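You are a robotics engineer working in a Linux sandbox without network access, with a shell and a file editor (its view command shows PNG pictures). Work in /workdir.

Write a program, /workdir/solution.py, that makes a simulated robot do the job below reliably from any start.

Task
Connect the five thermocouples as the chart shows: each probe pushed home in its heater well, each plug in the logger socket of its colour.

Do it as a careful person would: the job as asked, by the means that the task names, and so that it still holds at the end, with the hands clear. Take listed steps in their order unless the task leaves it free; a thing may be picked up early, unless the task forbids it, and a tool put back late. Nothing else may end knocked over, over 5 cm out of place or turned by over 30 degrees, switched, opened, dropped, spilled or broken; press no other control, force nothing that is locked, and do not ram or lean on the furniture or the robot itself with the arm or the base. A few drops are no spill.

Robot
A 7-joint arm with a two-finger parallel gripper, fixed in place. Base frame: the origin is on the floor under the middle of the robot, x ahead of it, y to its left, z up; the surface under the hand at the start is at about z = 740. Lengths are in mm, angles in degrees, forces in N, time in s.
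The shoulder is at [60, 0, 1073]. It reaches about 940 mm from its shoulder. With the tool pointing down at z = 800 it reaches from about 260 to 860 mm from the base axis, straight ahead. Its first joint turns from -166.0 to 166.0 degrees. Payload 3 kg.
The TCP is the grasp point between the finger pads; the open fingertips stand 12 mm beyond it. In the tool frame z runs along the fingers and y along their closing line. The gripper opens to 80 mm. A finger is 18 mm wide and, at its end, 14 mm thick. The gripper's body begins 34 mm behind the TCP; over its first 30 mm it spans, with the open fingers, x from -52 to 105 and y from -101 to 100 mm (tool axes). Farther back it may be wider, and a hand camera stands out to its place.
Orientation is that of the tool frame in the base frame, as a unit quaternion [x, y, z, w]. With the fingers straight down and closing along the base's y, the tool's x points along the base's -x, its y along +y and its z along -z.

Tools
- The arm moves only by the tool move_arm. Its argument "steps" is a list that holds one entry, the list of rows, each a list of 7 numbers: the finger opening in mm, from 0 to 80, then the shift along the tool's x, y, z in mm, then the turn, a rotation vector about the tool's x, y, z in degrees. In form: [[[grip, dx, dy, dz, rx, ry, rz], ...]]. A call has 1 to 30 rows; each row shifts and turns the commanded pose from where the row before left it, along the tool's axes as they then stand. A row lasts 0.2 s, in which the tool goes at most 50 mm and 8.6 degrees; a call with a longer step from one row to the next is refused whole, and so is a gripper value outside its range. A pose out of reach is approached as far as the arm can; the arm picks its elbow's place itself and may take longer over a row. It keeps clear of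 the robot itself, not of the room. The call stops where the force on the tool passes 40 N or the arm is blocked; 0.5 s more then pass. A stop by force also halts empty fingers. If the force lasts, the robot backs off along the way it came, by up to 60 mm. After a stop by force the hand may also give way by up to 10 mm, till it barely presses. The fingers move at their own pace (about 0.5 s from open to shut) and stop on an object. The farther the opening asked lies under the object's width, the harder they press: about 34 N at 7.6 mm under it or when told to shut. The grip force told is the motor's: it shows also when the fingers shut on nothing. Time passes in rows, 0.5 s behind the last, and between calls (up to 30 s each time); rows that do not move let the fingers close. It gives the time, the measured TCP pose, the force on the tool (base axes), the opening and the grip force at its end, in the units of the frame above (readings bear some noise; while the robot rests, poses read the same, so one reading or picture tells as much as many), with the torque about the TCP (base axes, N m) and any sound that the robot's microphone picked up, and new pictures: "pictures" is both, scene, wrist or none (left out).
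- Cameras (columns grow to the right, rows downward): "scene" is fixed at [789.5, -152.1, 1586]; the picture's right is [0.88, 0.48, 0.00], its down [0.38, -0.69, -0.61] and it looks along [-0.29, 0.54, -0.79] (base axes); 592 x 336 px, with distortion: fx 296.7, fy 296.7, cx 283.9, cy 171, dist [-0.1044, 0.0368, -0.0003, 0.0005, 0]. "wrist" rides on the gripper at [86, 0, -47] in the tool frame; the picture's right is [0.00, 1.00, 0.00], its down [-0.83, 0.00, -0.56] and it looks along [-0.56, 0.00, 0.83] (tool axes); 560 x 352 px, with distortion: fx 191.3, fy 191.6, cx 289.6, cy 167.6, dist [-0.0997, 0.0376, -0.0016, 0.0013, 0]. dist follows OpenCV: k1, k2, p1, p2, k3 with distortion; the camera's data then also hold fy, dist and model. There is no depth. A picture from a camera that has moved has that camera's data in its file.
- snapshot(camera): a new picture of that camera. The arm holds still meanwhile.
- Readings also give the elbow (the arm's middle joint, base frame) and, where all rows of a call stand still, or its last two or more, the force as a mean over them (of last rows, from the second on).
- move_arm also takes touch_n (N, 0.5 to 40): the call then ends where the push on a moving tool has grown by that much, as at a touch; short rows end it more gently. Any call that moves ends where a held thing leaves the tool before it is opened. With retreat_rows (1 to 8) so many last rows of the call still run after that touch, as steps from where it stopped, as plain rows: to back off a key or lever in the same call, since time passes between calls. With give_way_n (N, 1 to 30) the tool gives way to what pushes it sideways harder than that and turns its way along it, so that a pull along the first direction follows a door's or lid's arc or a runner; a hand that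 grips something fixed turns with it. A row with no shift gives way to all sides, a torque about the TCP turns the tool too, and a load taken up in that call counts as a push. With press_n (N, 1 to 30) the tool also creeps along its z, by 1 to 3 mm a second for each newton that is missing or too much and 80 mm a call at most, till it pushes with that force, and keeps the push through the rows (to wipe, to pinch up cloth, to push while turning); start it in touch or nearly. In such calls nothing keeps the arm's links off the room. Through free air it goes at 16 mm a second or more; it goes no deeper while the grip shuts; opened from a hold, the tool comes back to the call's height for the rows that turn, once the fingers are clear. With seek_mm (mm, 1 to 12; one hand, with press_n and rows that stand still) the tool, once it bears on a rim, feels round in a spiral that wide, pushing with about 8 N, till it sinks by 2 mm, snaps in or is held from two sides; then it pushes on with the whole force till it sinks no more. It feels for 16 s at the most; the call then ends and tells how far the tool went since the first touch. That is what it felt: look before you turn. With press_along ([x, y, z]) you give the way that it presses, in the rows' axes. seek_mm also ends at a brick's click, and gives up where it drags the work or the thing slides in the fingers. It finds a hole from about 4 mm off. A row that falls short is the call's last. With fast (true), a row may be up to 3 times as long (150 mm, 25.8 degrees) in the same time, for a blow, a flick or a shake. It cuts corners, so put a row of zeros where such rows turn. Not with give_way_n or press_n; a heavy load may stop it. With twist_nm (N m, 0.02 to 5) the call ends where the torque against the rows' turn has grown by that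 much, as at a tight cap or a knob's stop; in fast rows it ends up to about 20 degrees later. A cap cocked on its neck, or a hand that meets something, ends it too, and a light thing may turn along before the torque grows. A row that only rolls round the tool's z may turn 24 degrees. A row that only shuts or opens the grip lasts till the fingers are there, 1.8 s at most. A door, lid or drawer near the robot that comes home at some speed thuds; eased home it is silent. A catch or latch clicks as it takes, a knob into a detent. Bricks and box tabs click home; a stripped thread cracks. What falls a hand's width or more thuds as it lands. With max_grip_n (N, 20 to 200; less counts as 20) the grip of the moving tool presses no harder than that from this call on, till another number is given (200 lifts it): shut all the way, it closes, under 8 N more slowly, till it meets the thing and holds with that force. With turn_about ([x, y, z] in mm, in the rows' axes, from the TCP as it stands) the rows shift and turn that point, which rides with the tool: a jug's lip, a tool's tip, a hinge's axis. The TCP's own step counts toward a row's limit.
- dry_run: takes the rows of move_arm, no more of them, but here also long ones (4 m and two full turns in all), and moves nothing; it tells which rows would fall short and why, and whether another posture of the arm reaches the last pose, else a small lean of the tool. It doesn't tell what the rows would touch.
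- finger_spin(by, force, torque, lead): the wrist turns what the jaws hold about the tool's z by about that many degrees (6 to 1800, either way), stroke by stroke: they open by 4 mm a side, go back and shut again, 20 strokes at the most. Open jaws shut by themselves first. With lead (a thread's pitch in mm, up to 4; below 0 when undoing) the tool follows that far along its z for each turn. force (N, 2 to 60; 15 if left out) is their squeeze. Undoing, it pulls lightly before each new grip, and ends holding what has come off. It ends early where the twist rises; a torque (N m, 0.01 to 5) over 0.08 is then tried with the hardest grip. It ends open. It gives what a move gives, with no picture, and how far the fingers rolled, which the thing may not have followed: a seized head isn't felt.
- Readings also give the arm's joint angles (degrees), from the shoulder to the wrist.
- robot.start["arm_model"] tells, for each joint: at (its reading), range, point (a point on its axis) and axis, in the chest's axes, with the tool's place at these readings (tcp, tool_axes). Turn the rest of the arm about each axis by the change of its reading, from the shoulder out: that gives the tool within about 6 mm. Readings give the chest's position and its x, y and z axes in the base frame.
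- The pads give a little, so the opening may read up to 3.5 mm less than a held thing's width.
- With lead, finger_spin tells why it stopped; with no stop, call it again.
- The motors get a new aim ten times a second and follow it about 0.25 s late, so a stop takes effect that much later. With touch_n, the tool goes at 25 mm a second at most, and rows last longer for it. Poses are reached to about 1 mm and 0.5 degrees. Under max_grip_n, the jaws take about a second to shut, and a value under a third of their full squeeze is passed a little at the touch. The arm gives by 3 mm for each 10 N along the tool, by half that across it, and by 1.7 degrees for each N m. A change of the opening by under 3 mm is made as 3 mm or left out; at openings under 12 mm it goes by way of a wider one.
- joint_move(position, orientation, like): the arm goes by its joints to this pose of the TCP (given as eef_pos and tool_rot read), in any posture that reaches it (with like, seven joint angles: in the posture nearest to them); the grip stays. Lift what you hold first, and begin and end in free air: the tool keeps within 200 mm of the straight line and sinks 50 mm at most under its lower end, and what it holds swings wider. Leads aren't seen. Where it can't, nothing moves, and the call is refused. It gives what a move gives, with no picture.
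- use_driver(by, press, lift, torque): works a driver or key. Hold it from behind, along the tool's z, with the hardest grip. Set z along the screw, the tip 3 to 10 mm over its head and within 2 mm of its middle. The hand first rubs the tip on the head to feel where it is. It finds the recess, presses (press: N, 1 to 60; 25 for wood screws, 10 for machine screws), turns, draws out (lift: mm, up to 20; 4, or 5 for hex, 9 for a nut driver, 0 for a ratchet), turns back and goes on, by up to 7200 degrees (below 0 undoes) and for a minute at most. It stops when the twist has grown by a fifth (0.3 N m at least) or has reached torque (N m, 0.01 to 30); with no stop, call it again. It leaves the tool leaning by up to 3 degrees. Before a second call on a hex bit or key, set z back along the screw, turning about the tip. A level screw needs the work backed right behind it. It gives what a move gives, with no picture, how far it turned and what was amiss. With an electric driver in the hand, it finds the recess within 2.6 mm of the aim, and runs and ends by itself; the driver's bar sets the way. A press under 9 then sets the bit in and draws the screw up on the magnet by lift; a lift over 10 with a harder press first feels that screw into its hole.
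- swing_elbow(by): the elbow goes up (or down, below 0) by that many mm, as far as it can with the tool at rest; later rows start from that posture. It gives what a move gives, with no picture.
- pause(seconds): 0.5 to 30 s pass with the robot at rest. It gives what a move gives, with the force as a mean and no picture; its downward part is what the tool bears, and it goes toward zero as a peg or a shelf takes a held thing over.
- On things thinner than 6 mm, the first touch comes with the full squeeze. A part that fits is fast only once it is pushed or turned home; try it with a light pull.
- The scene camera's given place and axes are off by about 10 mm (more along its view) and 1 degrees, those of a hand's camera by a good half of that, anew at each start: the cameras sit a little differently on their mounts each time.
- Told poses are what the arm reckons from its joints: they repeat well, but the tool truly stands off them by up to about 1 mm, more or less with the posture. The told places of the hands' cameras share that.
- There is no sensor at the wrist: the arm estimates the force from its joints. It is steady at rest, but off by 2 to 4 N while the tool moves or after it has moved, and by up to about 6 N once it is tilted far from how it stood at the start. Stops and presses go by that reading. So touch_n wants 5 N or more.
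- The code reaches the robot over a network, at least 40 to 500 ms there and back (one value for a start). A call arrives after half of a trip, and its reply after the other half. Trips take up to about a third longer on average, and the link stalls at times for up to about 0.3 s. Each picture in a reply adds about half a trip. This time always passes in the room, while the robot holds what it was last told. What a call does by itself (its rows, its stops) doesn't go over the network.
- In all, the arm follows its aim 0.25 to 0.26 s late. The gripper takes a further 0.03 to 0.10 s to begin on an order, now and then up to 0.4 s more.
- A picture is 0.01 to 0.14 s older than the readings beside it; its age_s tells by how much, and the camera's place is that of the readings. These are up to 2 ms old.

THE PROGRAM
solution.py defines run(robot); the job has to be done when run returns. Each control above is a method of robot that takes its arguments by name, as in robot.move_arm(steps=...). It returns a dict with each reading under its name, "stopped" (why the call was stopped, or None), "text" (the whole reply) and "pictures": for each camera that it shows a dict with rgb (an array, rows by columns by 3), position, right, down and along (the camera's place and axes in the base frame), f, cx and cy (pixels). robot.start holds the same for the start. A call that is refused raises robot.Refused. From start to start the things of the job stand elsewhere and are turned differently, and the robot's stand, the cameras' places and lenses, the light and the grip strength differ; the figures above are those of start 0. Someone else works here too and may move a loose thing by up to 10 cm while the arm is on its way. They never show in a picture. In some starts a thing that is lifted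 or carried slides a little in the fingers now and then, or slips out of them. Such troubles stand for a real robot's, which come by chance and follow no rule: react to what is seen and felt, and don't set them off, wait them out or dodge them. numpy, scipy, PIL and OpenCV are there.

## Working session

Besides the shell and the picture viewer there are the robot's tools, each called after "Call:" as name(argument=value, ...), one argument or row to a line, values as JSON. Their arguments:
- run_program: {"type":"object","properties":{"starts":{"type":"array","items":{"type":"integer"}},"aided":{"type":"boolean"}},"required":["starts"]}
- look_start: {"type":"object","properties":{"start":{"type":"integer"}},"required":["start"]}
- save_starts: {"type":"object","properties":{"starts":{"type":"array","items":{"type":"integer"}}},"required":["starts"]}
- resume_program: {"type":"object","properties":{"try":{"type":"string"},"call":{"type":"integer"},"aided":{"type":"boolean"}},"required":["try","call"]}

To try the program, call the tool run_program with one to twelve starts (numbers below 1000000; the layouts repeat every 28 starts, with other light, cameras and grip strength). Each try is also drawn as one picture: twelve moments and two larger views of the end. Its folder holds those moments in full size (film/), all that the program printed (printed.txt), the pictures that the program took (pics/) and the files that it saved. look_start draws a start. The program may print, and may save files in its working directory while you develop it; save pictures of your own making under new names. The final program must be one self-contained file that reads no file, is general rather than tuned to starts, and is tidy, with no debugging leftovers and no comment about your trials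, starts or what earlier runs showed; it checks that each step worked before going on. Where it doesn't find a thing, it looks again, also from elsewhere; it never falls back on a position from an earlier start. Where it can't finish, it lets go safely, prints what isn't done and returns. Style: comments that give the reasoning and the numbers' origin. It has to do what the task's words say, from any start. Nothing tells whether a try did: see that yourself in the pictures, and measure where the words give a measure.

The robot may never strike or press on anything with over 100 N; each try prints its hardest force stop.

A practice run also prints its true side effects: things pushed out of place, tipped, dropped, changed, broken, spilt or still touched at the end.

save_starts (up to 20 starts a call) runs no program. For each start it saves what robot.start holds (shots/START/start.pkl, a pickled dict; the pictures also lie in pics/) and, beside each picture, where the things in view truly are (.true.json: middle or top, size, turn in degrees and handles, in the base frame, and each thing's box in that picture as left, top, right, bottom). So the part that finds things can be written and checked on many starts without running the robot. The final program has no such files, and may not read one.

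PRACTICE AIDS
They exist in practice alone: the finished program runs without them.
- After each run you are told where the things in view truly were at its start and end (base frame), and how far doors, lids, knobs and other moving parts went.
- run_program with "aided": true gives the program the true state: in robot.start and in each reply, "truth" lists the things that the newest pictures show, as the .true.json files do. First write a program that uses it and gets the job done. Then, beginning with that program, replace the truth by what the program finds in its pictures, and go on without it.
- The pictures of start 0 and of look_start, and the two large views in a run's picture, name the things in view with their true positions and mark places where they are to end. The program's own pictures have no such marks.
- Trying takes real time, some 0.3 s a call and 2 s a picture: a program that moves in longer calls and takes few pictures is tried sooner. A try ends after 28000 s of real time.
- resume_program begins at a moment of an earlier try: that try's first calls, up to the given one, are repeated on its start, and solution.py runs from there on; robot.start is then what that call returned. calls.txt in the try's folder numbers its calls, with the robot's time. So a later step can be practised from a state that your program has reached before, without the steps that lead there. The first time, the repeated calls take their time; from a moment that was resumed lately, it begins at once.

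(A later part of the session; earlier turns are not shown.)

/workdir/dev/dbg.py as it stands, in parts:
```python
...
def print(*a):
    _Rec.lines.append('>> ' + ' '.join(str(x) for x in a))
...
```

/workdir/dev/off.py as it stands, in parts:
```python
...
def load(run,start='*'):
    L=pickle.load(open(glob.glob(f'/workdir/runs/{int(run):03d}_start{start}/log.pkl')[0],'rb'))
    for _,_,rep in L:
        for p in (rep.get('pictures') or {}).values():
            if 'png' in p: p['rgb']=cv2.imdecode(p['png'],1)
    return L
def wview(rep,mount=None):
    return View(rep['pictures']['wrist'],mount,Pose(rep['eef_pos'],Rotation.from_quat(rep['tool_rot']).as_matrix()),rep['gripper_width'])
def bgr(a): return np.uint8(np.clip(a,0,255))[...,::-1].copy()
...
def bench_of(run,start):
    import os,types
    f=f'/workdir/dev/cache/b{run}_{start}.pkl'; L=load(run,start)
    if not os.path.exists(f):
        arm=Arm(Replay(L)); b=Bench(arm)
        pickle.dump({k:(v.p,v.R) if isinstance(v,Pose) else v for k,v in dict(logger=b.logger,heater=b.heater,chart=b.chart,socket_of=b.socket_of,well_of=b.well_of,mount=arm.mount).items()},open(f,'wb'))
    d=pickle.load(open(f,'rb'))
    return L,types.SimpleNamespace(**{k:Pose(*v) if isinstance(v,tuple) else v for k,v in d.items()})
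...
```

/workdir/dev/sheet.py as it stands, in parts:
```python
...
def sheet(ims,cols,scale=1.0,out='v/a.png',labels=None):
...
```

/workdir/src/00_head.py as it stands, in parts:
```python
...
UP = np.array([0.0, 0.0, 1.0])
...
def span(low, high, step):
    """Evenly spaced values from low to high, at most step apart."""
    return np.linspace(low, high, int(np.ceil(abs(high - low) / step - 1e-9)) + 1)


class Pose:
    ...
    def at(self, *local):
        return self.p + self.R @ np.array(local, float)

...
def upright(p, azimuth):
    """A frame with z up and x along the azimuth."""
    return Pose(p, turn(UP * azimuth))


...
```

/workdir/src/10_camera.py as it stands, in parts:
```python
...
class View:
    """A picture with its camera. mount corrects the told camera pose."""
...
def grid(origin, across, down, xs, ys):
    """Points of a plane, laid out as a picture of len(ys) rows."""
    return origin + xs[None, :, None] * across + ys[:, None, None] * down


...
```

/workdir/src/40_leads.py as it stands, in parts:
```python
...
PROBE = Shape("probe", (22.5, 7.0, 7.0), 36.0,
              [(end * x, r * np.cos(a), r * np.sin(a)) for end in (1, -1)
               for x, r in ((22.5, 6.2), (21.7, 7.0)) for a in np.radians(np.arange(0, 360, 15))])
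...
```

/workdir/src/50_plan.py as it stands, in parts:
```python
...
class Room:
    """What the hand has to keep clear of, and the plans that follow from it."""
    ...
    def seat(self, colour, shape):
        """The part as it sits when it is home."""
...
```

```bash
cd /workdir; ls; ls runs | tail -30; ls runs/014_start5; cat dev/tr.sh dev/sm.sh dev/mp.py dev/ins.py dev/t10.py dev/t9.py dev/fin.py dev/ed.py; ls shots | wc -l
```

```text
dev
pics
runs
shots
solution.py
src
start0
v
012_start4
012_start6
012_start9
013_start0
013_start1
013_start10
013_start11
013_start2
013_start3
013_start4
013_start5
013_start6
013_start7
013_start8
013_start9
014_start0
014_start1
014_start10
014_start11
014_start2
014_start3
014_start4
014_start5
014_start6
014_start7
014_start8
014_start9
015_start0
016_start0
017_start0
calls.txt
film
film.png
log.pkl
pics
printed.txt
solution.py
trace.txt
#!/bin/sh
# tr.sh RUN_DIR_PREFIX [from to] : prints only notes and stops, or a range of calls
f=$(ls -d /workdir/runs/$1*)/trace.txt
if [ -z "$2" ]; then awk '/^[0-9]+ /{n=$1} /^>>/{print n, substr($0,4,170)} /stopped|Error|Trouble/{ if ($0 !~ /changed by/ && $0 !~ /^>>/) print substr($0,1,230)}' $f
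else awk -v a=$2 -v b=$3 '/^[0-9]+ /{n=$1} n>=a && n<=b' $f | sed "s/move_arm //; s/'pictures': //; s/ real=[0-9]*//" | cut -c1-200; fi
#!/bin/sh
# short summary of a run: only steps and troubles
for d in /workdir/runs/$1*; do [ -n "$2" ] && [ "${d##*_start}" != "$2" ] && continue; echo "--- ${d##*/}"; awk '/^[0-9]+ /{n=$1} /^>>/{ if ($2!="held" && $2!="hover" && $2!="entered") print n, substr($0,4,110)}' $d/trace.txt | sed 's/  */ /g; s/\. / /g; s/\.\]/]/g; s/\[ /[/g; s/ y[-0-9.]* t/ t/'; done
from off import *
# mp.py RUN COLS SCALE start:call[s] ...
run,cols,k=sys.argv[1],int(sys.argv[2]),float(sys.argv[3]); ims=[]; Ls={}
for a in sys.argv[4:]:
    st,c=a.split(':'); L=Ls.get(st) or Ls.setdefault(st,pickle.load(open(glob.glob(f'/workdir/runs/{int(run):03d}_start{st}/log.pkl')[0],'rb')))
    cam='scene' if c.endswith('s') else 'wrist'; i=int(c.rstrip('s'))
    while not (L[i][2].get('pictures') or {}).get(cam): i-=1
    im=cv2.imdecode(L[i][2]['pictures'][cam]['png'],1)[...,::-1].copy(); im=cv2.resize(im,(int(560*k),int(352*k)),interpolation=cv2.INTER_CUBIC)
    cv2.putText(im,f'{st}:{i}',(4,16),0,.55,(0,0,255),2); ims.append(im)
    if len(Ls)>2: Ls={st:L}
while len(ims)%cols: ims.append(ims[0]*0)
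cv2.imwrite('/workdir/v/a.png',np.vstack([np.hstack(ims[i:i+cols]) for i in range(0,len(ims),cols)]))
from off import *
# ins.py RUN colour[,colour] : pictures of each probe insertion (before, pushed, scene after)
run=int(sys.argv[1]); rows=[]
for col in sys.argv[2].split(','):
  for d in sorted(glob.glob(f'/workdir/runs/{run:03d}_start*')):
    ev=[];cur=None
    for l in open(d+'/trace.txt'):
        if l[0].isdigit(): c=int(l.split()[0])
        elif l.startswith('>> =='): w=l.split(); cur=(w[2],w[3],l.split(']')[1].split()[0]); first=None
        elif l.startswith('>> entered') and first is None: first=c
        elif l.startswith('>> pushed') and 'snap' in l and cur[:2]==(col,'probe'): ev.append((first,c,cur[2]))
    if not ev: continue
    L=pickle.load(open(d+'/log.pkl','rb'))
    def pic(i,cam):
        while not (L[i][2].get('pictures') or {}).get(cam): i-=1
        p=dict(L[i][2]['pictures'][cam]); p['rgb']=cv2.imdecode(p['png'],1); return p
    for a,c,phi in ev:
        z=max([t['centre'][2] for t in L[c+1][2]['truth'] if 'probe' in t['name'] and np.linalg.norm(np.subtract(t['centre'],L[c][2]['eef_pos'])[:2])<20] or [0])
        ims=[bgr(pic(i,'wrist')['rgb'])[20:330,160:420] for i in (a,c)]
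        for i in (a,):
            p=pic(i,'scene'); x,y=View(p).pixels(np.array(L[i][2]['eef_pos'])-[30,30,30])
            ims.append(cv2.resize(cv2.getRectSubPix(bgr(p['rgb']),(104,124),(float(x),float(y))),(260,310),interpolation=cv2.INTER_CUBIC))
        im=np.hstack(ims[:int(sys.argv[3])]); cv2.putText(im,f'{d.split("start")[1]}:{c} phi{phi} z{z:.0f}',(4,18),0,.6,(0,0,255) if z>838 else (0,255,0),2); rows.append(im)
n=6//int(sys.argv[3])
while len(rows)%n: rows.append(rows[0]*0)
cv2.imwrite('/workdir/v/a.png',np.vstack([np.hstack(rows[i:i+n]) for i in range(0,len(rows),n)]))
from off import *
# probe heights in the wells over time
for d in sorted(glob.glob(f'/workdir/runs/{int(sys.argv[1]):03d}_start*')):
    L=pickle.load(open(d+'/log.pkl','rb')); H=[]
    for i,(n,k,r) in enumerate(L):
        for t in (r.get('truth') or []):
            if 'probe' in t['name'] and 830<t['centre'][2]<846 and t['tilt']<8:
                for h in H:
                    if np.linalg.norm(np.array(h[0])-t['centre'][:2])<8: break
                else: h=[t['centre'][:2],[]]; H.append(h)
                if not h[1] or h[1][-1][1]!=t['centre'][2] or (r.get('heard') and len(h[1])<2 and i-h[1][-1][0]<2): h[1].append((i,int(t['centre'][2]),r.get('heard') or '',round(r['wrist_force'][2]),(r.get('stopped') or '')[11:17]))
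    print(d[-7:],' | '.join(' '.join('%d:%d%s(%d %s)'%x for x in h[1]) for h in H))
from off import *
for a in sys.argv[1:]:
    run,st,call=map(int,a.split(':'))
    L,b,sc,room,here,p=state(run,st,call)
    print(a,p.colour,p.shape.name,b.logger.to_local(p.pose.p).round(),round(azimuth_of(p.pose.x)-45),'free',sc.free_length(p),'imp',round(sc.imprint(p),2))
    t=time.time()
    print('  direct',len(list(room.grasps(working_grasps,p,sc))))
    for g,pull,laid in itertools.islice(room.tows(p,sc),3):
        print('  tow',b.logger.to_local(g.pose.p).round(),(pull@b.logger.R).round(),'->',b.logger.to_local(laid.pose.p).round(),round(wrap(azimuth_of(laid.pose.x)-45)),room.handy(laid,room.solids(p)))
    print('  %.1fs'%(time.time()-t))
from off import *
ims=[];lab=[]
for st in sys.argv[2:]:
    L=load(sys.argv[1],st)
    R=[r for n,k,r in L if (r.get('pictures') or {}).get('wrist')]
    for r,(y0,y1) in ((R[-5],(60,290)),(R[-2],(10,240))):
        ims.append(cv2.resize(bgr(r['pictures']['wrist']['rgb'])[y0:y1,90:420][::-1,::-1],None,fx=1.2,fy=1.2,interpolation=cv2.INTER_CUBIC)); lab.append(st)
sheet(ims,4,1,labels=lab)
def ed(path,*pairs):
    import glob
    p=glob.glob('/workdir/src/'+path+'*')[0] if not path.startswith('/') else path
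    s=open(p).read()
    for a,b in zip(pairs[::2],pairs[1::2]):
        assert s.count(a)==1,(s.count(a),a)
        s=s.replace(a,b)
    open(p,'w').write(s)
28
```

View /workdir/start0/pics/000_scene.png

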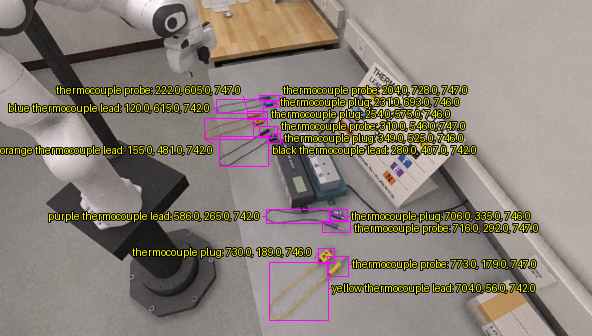

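```bash
cd /workdir/dev; cat sheet.py zoom.py; cat > t11.py <<'E'
from off import *
# rectified top views of the initial layouts (scene camera), logger frame
import pickle
ims=[];lab=[]
for st in map(int,sys.argv[1:]):
    S=pickle.load(open(f'/workdir/shots/{st}/start.pkl','rb'))
    T=json.load(open(glob.glob(f'/workdir/shots/{st}/pics/*scene.true.json')[0]))
    T=T if isinstance(T,list) else T['things']
    lg=[t for t in T if 'logger' in t['name']][0]
    v=View(S['pictures']['scene']); fr=upright(np.array(lg['centre'])*[1,1,0]+UP*744,45)
    im=v.at(grid(fr.at(-38,0,0),-fr.y,-fr.x,span(-480,480,1.),span(-200,230,1.)))
    ims.append(bgr(im)); lab.append(str(st))
sheet(ims,2,1,labels=lab)
E
python3 t11.py 4 7 8 13 15 18 19 24
```

```text
import sys,cv2,numpy as np
def sheet(ims,cols,scale=1.0,out='v/a.png',labels=None):
    ims=[cv2.resize(i,None,fx=scale,fy=scale,interpolation=cv2.INTER_CUBIC if scale>1 else cv2.INTER_AREA) for i in ims]
    h=max(i.shape[0] for i in ims); w=max(i.shape[1] for i in ims)
    rows=(len(ims)+cols-1)//cols
    S=np.zeros((rows*h,cols*w,3),np.uint8)
    for k,i in enumerate(ims):
        if i.ndim==2: i=cv2.cvtColor(i,cv2.COLOR_GRAY2BGR)
        S[k//cols*h:k//cols*h+i.shape[0],k%cols*w:k%cols*w+i.shape[1]]=i
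        if labels: cv2.putText(S,str(labels[k]),(k%cols*w+4,k//cols*h+14),0,0.45,(0,255,0),1)
    cv2.imwrite('/workdir/'+out,S)
if __name__=='__main__':
    fs=sys.argv[3:]
    sheet([cv2.imread(f) for f in fs],int(sys.argv[1]),float(sys.argv[2]),labels=[f.split('/')[-1] for f in fs])
# zoom.py RUN start:call:u:v ... : three survey views + evidence around a place
from off import *
ims=[];lab=[]
for a in sys.argv[2:]:
    st,c,u,v=map(int,a.split(':')); L,b,sc,room,here,p=state(int(sys.argv[1]),st,c)
    for s,f in [(s,lambda s:draw(s,room.loose.values(),[],3)) for s in sc.sights]+[(sc.sights[1],lambda s:cv2.resize(bgr(s.view.rgb),None,fx=3,fy=3,interpolation=cv2.INTER_CUBIC))]+[(s,lambda s:cv2.resize(paint(s),None,fx=3,fy=3)) for s in sc.sights[1:]]:
        x,y=s.view.pixels(b.logger.at(u,v,6))*3
        ims.append(cv2.getRectSubPix(f(s),(240,200),(float(x),float(y)))); lab.append(a if s is sc.sights[0] else '')
sheet(ims,6,1,labels=lab)Traceback (most recent call last):
  File "/workdir/dev/t11.py", line 9, in <module>
    lg=[t for t in T if 'logger' in t['name']][0]
       ~~~~~~~~~~~~~~~~~~~~~~~~~~~~~~~~~~~~~~~^^^
IndexError: list index out of range
```

View /workdir/v/a.png

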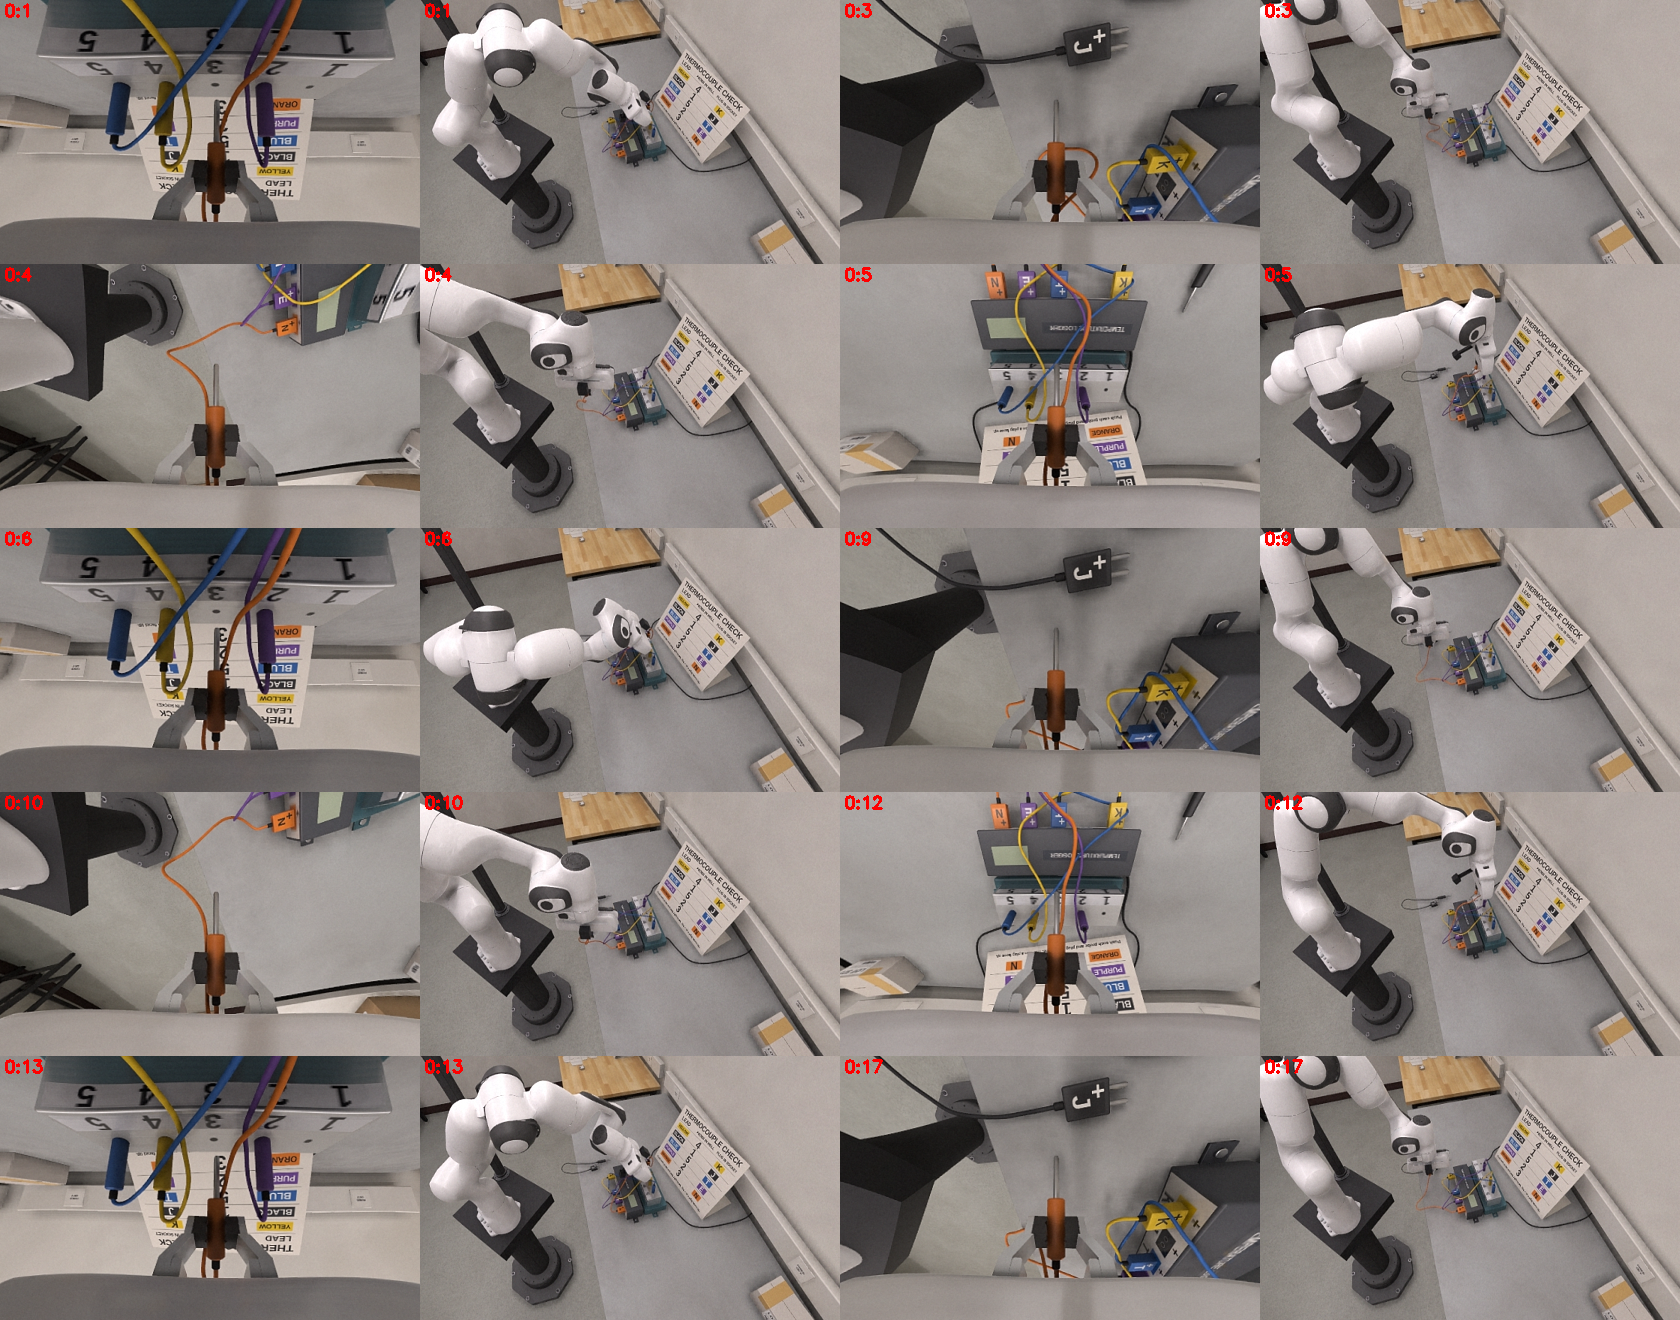

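```bash
cd /workdir/dev; python3 - <<'E'
import json,glob,pickle
T=json.load(open(glob.glob('/workdir/shots/4/pics/*scene.true.json')[0]))
print(type(T)); 
for t in (T if isinstance(T,list) else T['things']): print(t)
d=pickle.load(open('loggers.pkl','rb')); print(type(d), len(d), d[0])
E
```

```text
<class 'dict'>
{'name': 'yellow thermocouple lead', 'centre': [834.0, 134.0, 742.0], 'corners': [[868.0, 228.0, 747.0], [825.0, 244.0, 746.0], [810.0, 49.0, 742.0], [841.0, 46.0, 742.0]], 'top_z': 747.0, 'box': [300, 83, 355, 94]}
{'name': 'thermocouple plug', 'centre': [828.0, 270.0, 746.0], 'size': [25.0, 13.0, 57.0], 'yaw': -7.0, 'tilt': 90, 'foot_top_z': [740.0, 753.0], 'box': [284, 90, 300, 97]}
{'name': 'thermocouple probe', 'centre': [872.0, 270.0, 747.0], 'size': [14.0, 14.0, 89.0], 'yaw': -7.0, 'tilt': 90, 'foot_top_z': [740.0, 754.0], 'box': [278, 83, 302, 88]}
{'name': 'black thermocouple lead', 'centre': [364.0, 590.0, 742.0], 'corners': [[427.0, 668.0, 747.0], [283.0, 550.0, 742.0], [304.0, 523.0, 742.0], [463.0, 640.0, 746.0]], 'top_z': 747.0, 'box': [180, 190, 240, 242]}
{'name': 'thermocouple plug', 'centre': [483.0, 656.0, 746.0], 'size': [25.0, 13.0, 57.0], 'yaw': -52.0, 'tilt': 90, 'foot_top_z': [740.0, 753.0], 'box': [176, 178, 192, 193]}
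{'name': 'thermocouple probe', 'centre': [460.0, 694.0, 747.0], 'size': [14.0, 14.0, 89.0], 'yaw': -52.0, 'tilt': 90, 'foot_top_z': [740.0, 754.0], 'box': [160, 185, 181, 203]}
{'name': 'blue thermocouple lead', 'centre': [183.0, 630.0, 743.0], 'corners': [[264.0, 703.0, 746.0], [226.0, 721.0, 747.0], [117.0, 573.0, 745.0], [141.0, 553.0, 745.0]], 'top_z': 747.0, 'box': [160, 257, 236, 308]}
{'name': 'thermocouple plug', 'centre': [282.0, 723.0, 746.0], 'size': [25.0, 13.0, 57.0], 'yaw': -41.0, 'tilt': 90, 'foot_top_z': [740.0, 753.0], 'box': [148, 245, 169, 261]}
{'name': 'thermocouple probe', 'centre': [251.0, 755.0, 747.0], 'size': [14.0, 14.0, 89.0], 'yaw': -37.0, 'tilt': 90, 'foot_top_z': [740.0, 754.0], 'box': [131, 258, 161, 275]}
{'name': 'purple thermocouple lead', 'centre': [522.0, 159.0, 740.0], 'corners': [[602.0, 235.0, 746.0], [442.0, 125.0, 732.0], [459.0, 99.0, 731.0], [616.0, 192.0, 747.0]], 'top_z': 747.0, 'box': [319, 130, 376, 172]}
{'name': 'thermocouple plug', 'centre': [624.0, 249.0, 746.0], 'size': [25.0, 13.0, 57.0], 'yaw': -58.0, 'tilt': 90, 'foot_top_z': [740.0, 753.0], 'box': [305, 126, 320, 137]}
{'name': 'thermocouple probe', 'centre': [652.0, 215.0, 747.0], 'size': [14.0, 14.0, 89.0], 'yaw': -58.0, 'tilt': 90, 'foot_top_z': [740.0, 754.0], 'box': [311, 117, 332, 131]}
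{'name': 'orange thermocouple lead', 'centre': [211.0, 583.0, 743.0], 'corners': [[277.0, 651.0, 747.0], [130.0, 548.0, 742.0], [149.0, 520.0, 742.0], [314.0, 629.0, 746.0]], 'top_z': 747.0, 'box': [189, 235, 250, 301]}
{'name': 'thermocouple plug', 'centre': [336.0, 644.0, 746.0], 'size': [25.0, 13.0, 57.0], 'yaw': -57.0, 'tilt': 90, 'foot_top_z': [740.0, 753.0], 'box': [182, 220, 199, 238]}
{'name': 'thermocouple probe', 'centre': [311.0, 677.0, 747.0], 'size': [14.0, 14.0, 89.0], 'yaw': -53.0, 'tilt': 90, 'foot_top_z': [740.0, 754.0], 'box': [167, 228, 190, 251]}Traceback (most recent call last):
  File "<stdin>", line 5, in <module>
KeyError: 0
```

```bash
cd /workdir/dev; python3 - <<'E'
import pickle
d=pickle.load(open('loggers.pkl','rb')); print(type(d), len(d), list(d.items())[:3])
E
cat t8.py; ls cache | head -80 | tr '\n' ' '; ./sm.sh 014 | grep -E "^---|tow|shift|:|seated" | cut -c1-90 | head -150
```

```text
<class 'dict'> 56 [((0, 'wrist'), (array([441.8370491, 381.8370491, 740.       ]), 45.00000000000001)), ((0, 'scene'), (array([481.8370491, 389.8370491, 740.       ]), 45.00000000000001)), ((1, 'wrist'), (array([405.8370491, 445.8370491, 740.       ]), 45.00000000000001))]
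# perception against truth on logged surveys: t8.py RUN STRIDE [colours]
from off import *
from multiprocessing import Pool
np.set_printoptions(suppress=True)
run=int(sys.argv[1]); stride=int(sys.argv[2]); cols=sys.argv[3:] or COLOURS
def truth(r):
    out={};c=None
    for t in r.get('truth') or []:
        if 'lead' in t['name']: c=t['name'].split()[0]
        elif 'thermocouple' in t['name'] and c: out.setdefault((c,PLUG if 'plug' in t['name'] else PROBE),t)
    return out
def one(d):
    st=d.split('start')[1]; L,b=bench_of(run,st); calls=[];out=[];done=set()
    for l in open(d+'/trace.txt'):
        if l[0].isdigit(): c=int(l.split()[0])
        if l.startswith('>> =='): calls.append(c)
    for call in calls[::stride]:
        idx=[i for i in range(call+1) if (L[i][2].get('pictures') or {}).get('wrist') and L[i+1][0]!='joint_move'][-3:]
        sc=None; T=truth(L[idx[0]][2]); eye=np.array(L[call][2]['pictures']['wrist']['position'])+b.logger.x*110
        for (c,sh),t in T.items():
            key=(c,sh.name,tuple(t['centre']))
            if c not in cols or t['centre'][2] in(776,837) or np.linalg.norm((t['centre']-eye)[:2])>170 or key in done: continue
            done.add(key)
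            sc=sc or Scene([Sight(wview(L[i][2],b.mount),b) for i in idx],b)
            p=sc.find(c,sh); tag=f"{st}:{call} {c} {sh.name} {b.logger.to_local(t['centre']).round()} t{t['tilt']}"
            if p is None: out.append((tag,None)); continue
            dd=p.pose.at((sh.nose-RELIEF)/2,0,0)-t['centre']
            out.append((tag,[np.linalg.norm(dd[:2]),dd[2],wrap(azimuth_of(p.pose.x)-90-t['yaw'])*(sh is PLUG),p.match,sc.imprint(p) if sh is PLUG else 0,sc.imprint(p.reversed()) if sh is PLUG else 0,sc.free_length(p)]))
    return out
R=sum(Pool(2).map(one,sorted(glob.glob(f'/workdir/runs/{run:03d}_*')),1),[])
good=[]
for tag,e in R:
    if e is None or e[0]>4 or abs(e[2])>6 or e[6]<200: print(tag,None if e is None else np.round(e,2))
    else: good.append((tag,e))
for c in cols:
    for sh in('plug','probe'):
        E=np.array([e for t,e in good if c+' '+sh in t]); print(c,sh,len(E),'xy %.1f z %.1f+-%.1f yaw %.1f match min %.2f'%(E[:,0].mean(),E[:,1].mean(),E[:,1].std(),E[:,2].std(),E[:,3].min()),E[:,4].min().round(2),E[:,5].max().round(2))
b13_0.pkl b13_1.pkl b13_10.pkl b13_11.pkl b13_2.pkl b13_3.pkl b13_4.pkl b13_5.pkl b13_6.pkl b13_7.pkl b13_8.pkl b13_9.pkl b9_0.pkl b9_1.pkl b9_5.pkl b9_6.pkl b9_7.pkl --- 014_start0
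22 tow [-65 -116 12] [-30 -52 0]
34 tow [-103 -165 12] [-193 52 0]
47 tow [-82 147 12] [-71 71 0]
59 tow [-109 206 12] [50 -87 0]
87 tow [-51 130 12] [-50 87 0]
199 black plug: there is no way to take it
204 black plug: there is no way to take it
209 black plug: there is no way to take it
215 tow [-128 203 12] [-60 0 0]
288 tow [-127 175 12] [-58 -16 0]
301 shift [-120 120 7] 0.0
335 seated 8
--- 014_start1
38 tow [-72 -185 12] [-113 -113 0]
50 tow [-118 -280 12] [-31 116 0]
114 tow [-98 -232 130] [-220 0 0]
118 purple plug: the fingers missed the cable
124 tow [-88 -235 120] [-121 70 0]
128 purple plug: the fingers missed the cable
134 tow [-111 -167 12] [-0 -100 0]
183 shift [-120 -140 7] 45.0
219 shift [-80 260 7] 30.0
253 tow [-85 134 12] [-30 52 0]
340 purple probe: its hole was not found
408 purple probe: its hole was not found
440 seated 10
--- 014_start10
22 tow [-94 160 12] [-31 116 0]
34 tow [-97 241 12] [-26 -97 0]
46 tow [-76 -166 12] [-26 -97 0]
58 tow [-125 -250 12] [-0 140 0]
87 tow [-67 208 108] [-135 -36 0]
91 black plug: the fingers missed the cable
132 tow [-159 -120 12] [-60 -104 0]
147 tow [-104 147 12] [-26 97 0]
167 purple plug: the hand was stopped in row 7: the held thing left the tool; the commande
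178 purple plug: the hand was stopped in row 5: the held thing left the tool; the commande
321 black probe: its hole was not found
359 shift [-120 -140 7] 45.0
419 shift [-80 260 7] 0.0
452 seated 10
--- 014_start11
22 tow [-103 -118 12] [-156 -90 0]
35 tow [-171 -205 12] [-0 -60 0]
49 tow [-84 132 12] [-50 87 0]
64 black plug: the fingers did not get all the way down
70 tow [15 248 12] [36 135 0]
73 orange plug: the fingers did not get all the way down
79 tow [15 249 12] [36 135 0]
82 orange plug: the fingers did not get all the way down
109 tow [14 249 12] [36 135 0]
112 orange plug: the fingers did not get all the way down
139 tow [15 248 12] [36 135 0]
142 orange plug: the fingers did not get all the way down
148 tow [15 249 12] [36 135 0]
151 orange plug: the fingers did not get all the way down
157 tow [34 242 12] [-0 120 0]
169 tow [91 308 12] [-87 -50 0]
181 tow [-106 210 12] [-60 -0 0]
208 purple plug: there is no way to take it
213 purple plug: there is no way to take it
218 purple plug: there is no way to take it
223 purple plug: there is no way to take it
228 purple plug: there is no way to take it
246 shift [-60 360 7] 0.0
302 shift [-120 -120 7] 15.0
336 seated 6
--- 014_start2
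22 tow [-85 183 12] [-60 104 0]
34 tow [-84 257 12] [-21 -77 0]
46 tow [-48 -146 12] [0 60 0]
59 tow [-68 -112 12] [-30 -52 0]
126 purple plug: there is no way to take it
132 tow [-116 -169 12] [-0 -200 0]
144 purple plug: there is no way to take it
153 tow [-93 182 12] [-16 58 0]
168 tow [-19 -270 12] [-116 31 0]
180 tow [-138 -237 12] [70 121 0]
192 tow [-132 230 12] [36 -135 0]
203 black plug: there is no way to take it
208 black plug: there is no way to take it
213 black plug: there is no way to take it
222 shift [-100 240 7] 0.0
254 tow [-111 -58 12] [-104 -60 0]
287 shift [-100 240 7] 0.0
323 seated 6
--- 014_start3
22 tow [-111 155 12] [-42 42 0]
34 tow [-129 179 12] [-52 -30 0]
46 tow [-98 -137 12] [-99 -99 0]
58 tow [-170 -236 12] [-30 52 0]
70 tow [49 320 12] [-31 116 0]
114 tow [-33 -348 12] [-60 104 0]
158 tow [46 407 12] [-60 -104 0]
208 shift [-100 -240 7] 0.0
243 shift [-60 -240 7] 15.0
278 tow [-77 108 19] [-21 77 0]
289 tow [-108 117 12] [-21 77 0]
301 tow [-84 190 12] [-21 77 0]
335 shift [-80 260 7] 0.0
369 seated 10
--- 014_start4
22 tow [-61 223 12] [-100 173 0]
51 tow [-153 425 12] [71 71 0]
65 tow [40 -394 12] [-71 71 0]
96 tow [-74 386 12] [0 -220 0]
112 tow [-89 173 12] [-50 87 0]
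124 tow [-143 324 12] [-71 71 0]
129 orange plug: the fingers missed the cable
135 tow [-79 365 12] [47 174 0]
185 black plug: the fingers did not get all the way down
194 black plug: the fingers did not get all the way down
203 black plug: the fingers did not get all the way down
233 shift [-100 -240 7] -15.0
272 shift [-60 -240 7] 15.0
303 orange probe: there is no way to take it
308 orange probe: there is no way to take it
313 orange probe: there is no way to take it
318 orange probe: there is no way to take it
325 orange probe: there is no way to take it
330 orange probe: there is no way to take it
335 orange probe: there is no way to take it
343 seated 7
--- 014_start5
22 tow [-101 137 12] [-141 141 0]
35 tow [-114 229 12] [-21 -77 0]
141 shift [60 340 7] 0.0
182 shift [-100 -240 7] 0.0
198 black probe: there is no way to take it
204 tow [235 -157 12] [-99 -99 0]
209 black probe: the fingers missed the cable
214 black probe: there is no way to take it
243 shift [-60 180 7] -60.0
260 shift [-120 120 7] 0.0
268 orange probe: the fingers did not get all the way down
303 shift [-80 -240 7] 0.0
340 shift [-120 240 7] 0.0
375 seated 10
--- 014_start6
22 tow [-34 -197 12] [-0 -80 0]
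34 tow [-86 163 12] [-40 69 0]
46 tow [-130 212 12] [-0 -100 0]
58 tow [-3 -255 12] [-116 31 0]
70 tow [54 244 12] [-0 100 0]
82 tow [61 306 12] [-60 -104 0]
110 tow [-127 136 12] [-40 69 0]
122 tow [21 203 12] [40 69 0]
133 purple plug: there is no way to take it
158 purple plug: there is no way to take it
```

```bash
cd /workdir/dev; cat > t11.py <<'E'
from off import *
# rectified top views (logger frame) from wrist pictures: t11.py RUN start:call ...
ims=[];lab=[]
for a in sys.argv[2:]:
    st,c=map(int,a.split(':')); L,b=bench_of(int(sys.argv[1]),st)
    while not (L[c][2].get('pictures') or {}).get('wrist'): c-=1
    v=wview(L[c][2],b.mount); fr=b.logger
    ims.append(bgr(v.at(grid(fr.at(0,0,6),-fr.y,-fr.x,span(-480,480,1.1),span(-200,230,1.1))))); lab.append(a)
sheet(ims,2,1,labels=lab)
E
python3 t11.py 14 0:2 1:2 2:2 3:2 4:2 6:2 7:2 8:2
```

```text
(no output)
```

View /workdir/v/a.png

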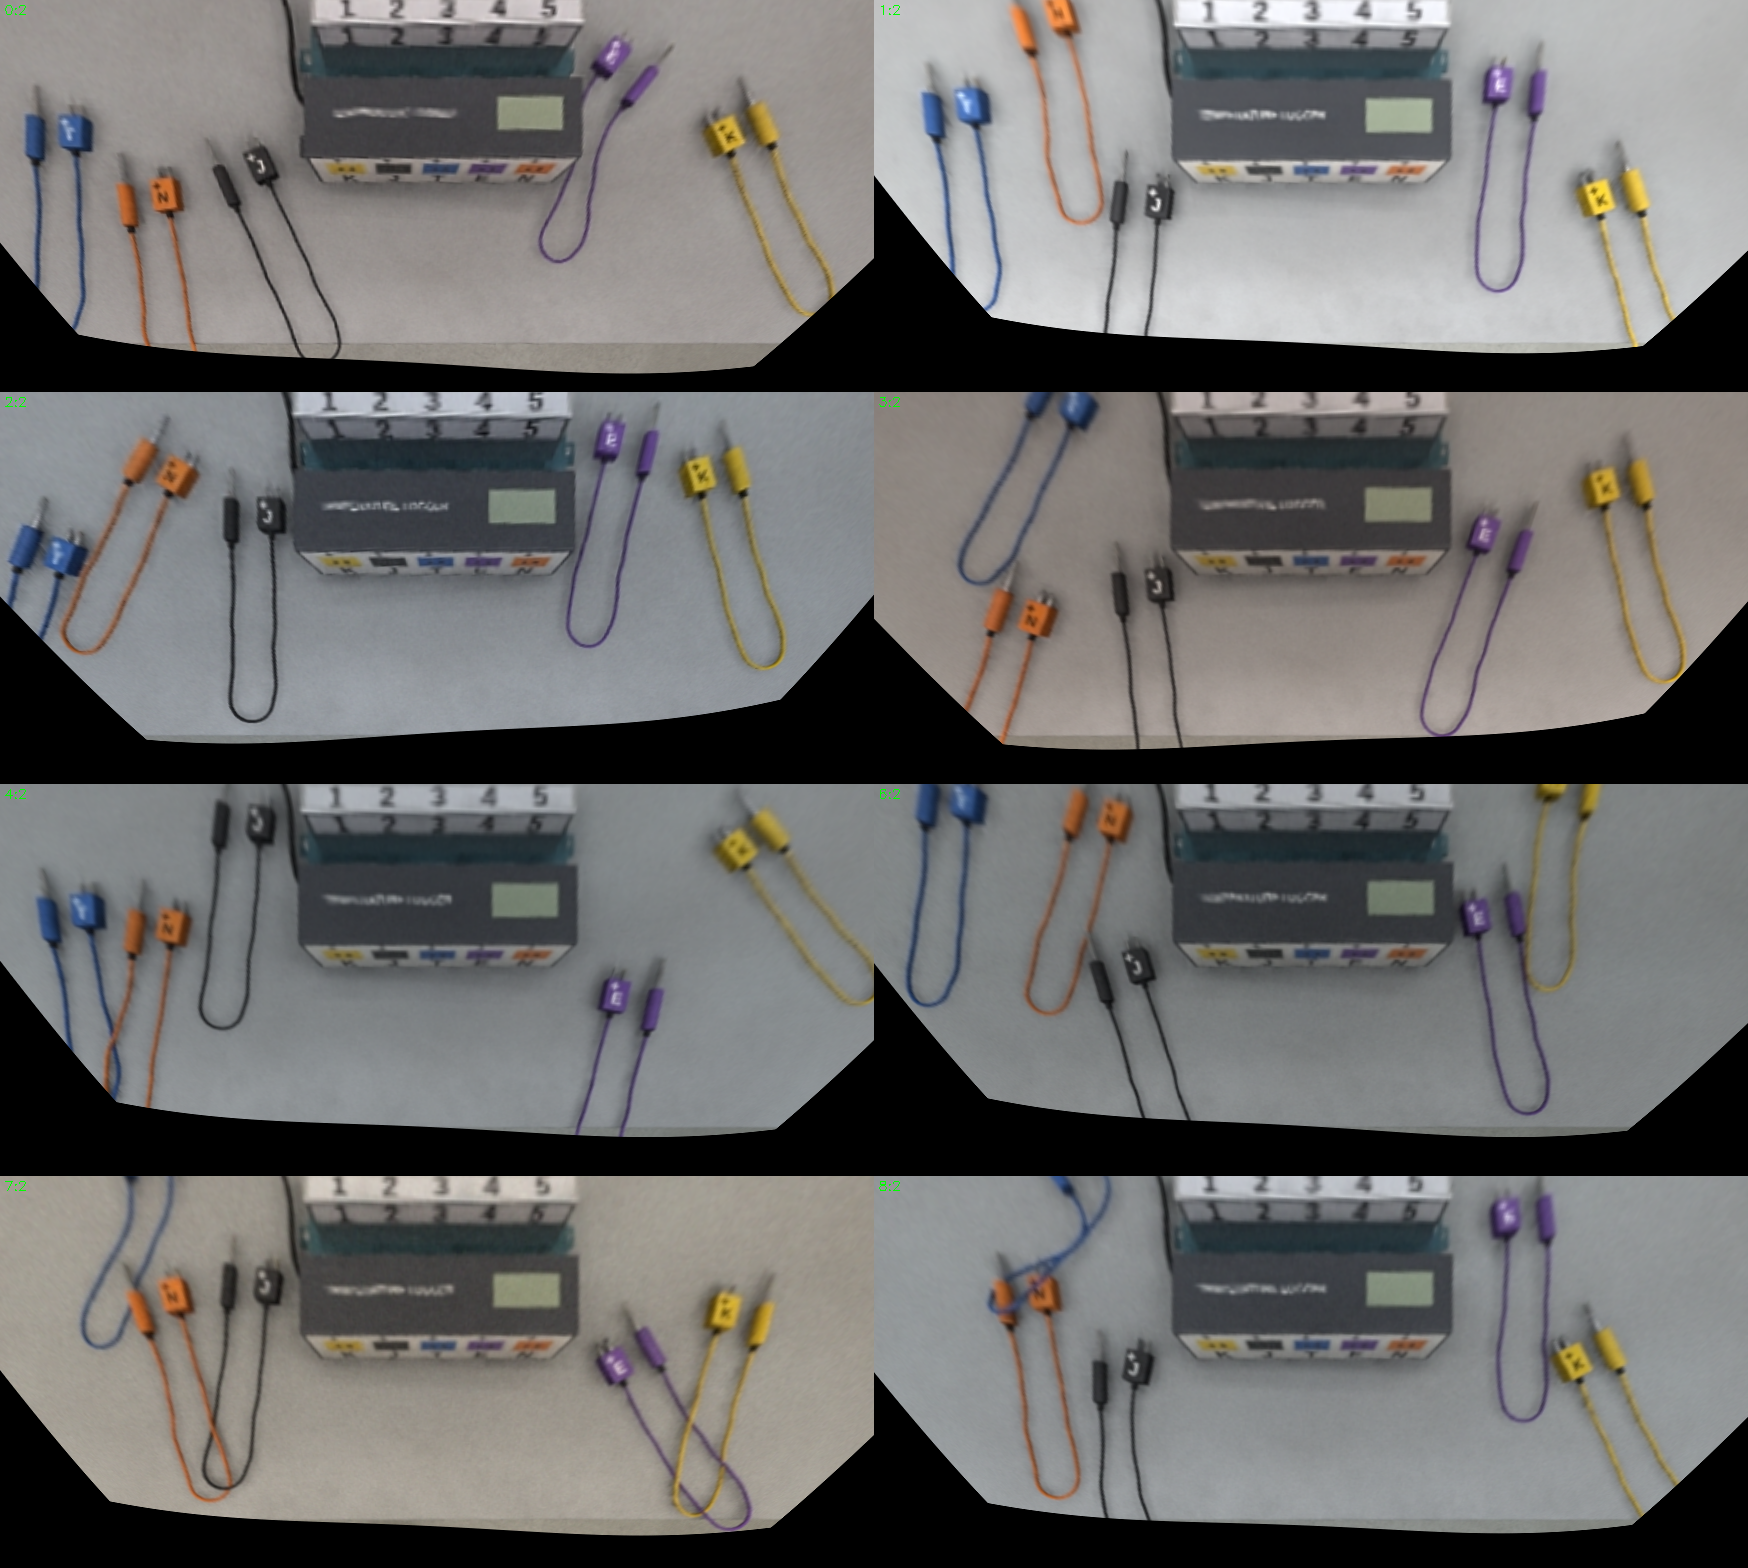

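```bash
cd /workdir/dev; cat > t12.py <<'E'
from off import *
# seated-probe pictures after letting go, rectified on the vertical plane through the well
ims=[];lab=[];D=[]
for run in map(int,sys.argv[1:]):
  for d in sorted(glob.glob(f'/workdir/runs/{run:03d}_start*')):
    ev=[];cur=None;st=d.split('start')[1]
    for l in open(d+'/trace.txt'):
        if l[0].isdigit(): c=int(l.split()[0])
        elif l.startswith('>> =='): w=l.split(); cur=(w[2],w[3])
        elif l.startswith('>> pushed') and 'snap' in l and cur[1]=='probe': ev.append((c,cur[0],float(l.split()[2]),l))
    if not ev: continue
    L,b=bench_of(run,st); room=Room(b)
    for c,col,dep,l in ev:
        z=max([t['centre'][2] for t in L[c+2][2]['truth'] if 'probe' in t['name'] and np.linalg.norm(np.subtract(t['centre'],L[c][2]['eef_pos'])[:2])<20] or [0])
        v=wview(L[c+2][2],b.mount); s=room.seat(col,PROBE)
        im=bgr(v.at(grid(s.pose.p,-b.heater.y,-UP,span(-26,26,.4),span(-50,36,.4))))
        for zz in(-22.5,22.5): cv2.line(im,(0,int((zz+50)/.4)),(25,int((zz+50)/.4)),(0,0,255) if z>838 else (0,255,0))
        ims.append(im); lab.append(f'{st}:{c} {z-837:.0f} d{dep}'); D.append((run,st,c,col,z))
        if z>838: print(run,st,c,col,z,l.strip())
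pickle.dump(D,open('cache/seated.pkl','wb'))
sheet(ims,13,1,labels=lab)
E
python3 t12.py 14 13
```

```text
14 0 327 orange 840.0 >> pushed 0.4 [-4.8 -2.1  4. ] snap
14 1 245 orange 840.0 >> pushed 2.8 [-2.6 -1.4  2. ] snap
14 3 361 orange 840.0 >> pushed 0.8 [-4.7  3.2 -6.6] snap
14 9 269 yellow 840.0 >> pushed 1.7 [-28.4  -0.5  -7.8] snap
```

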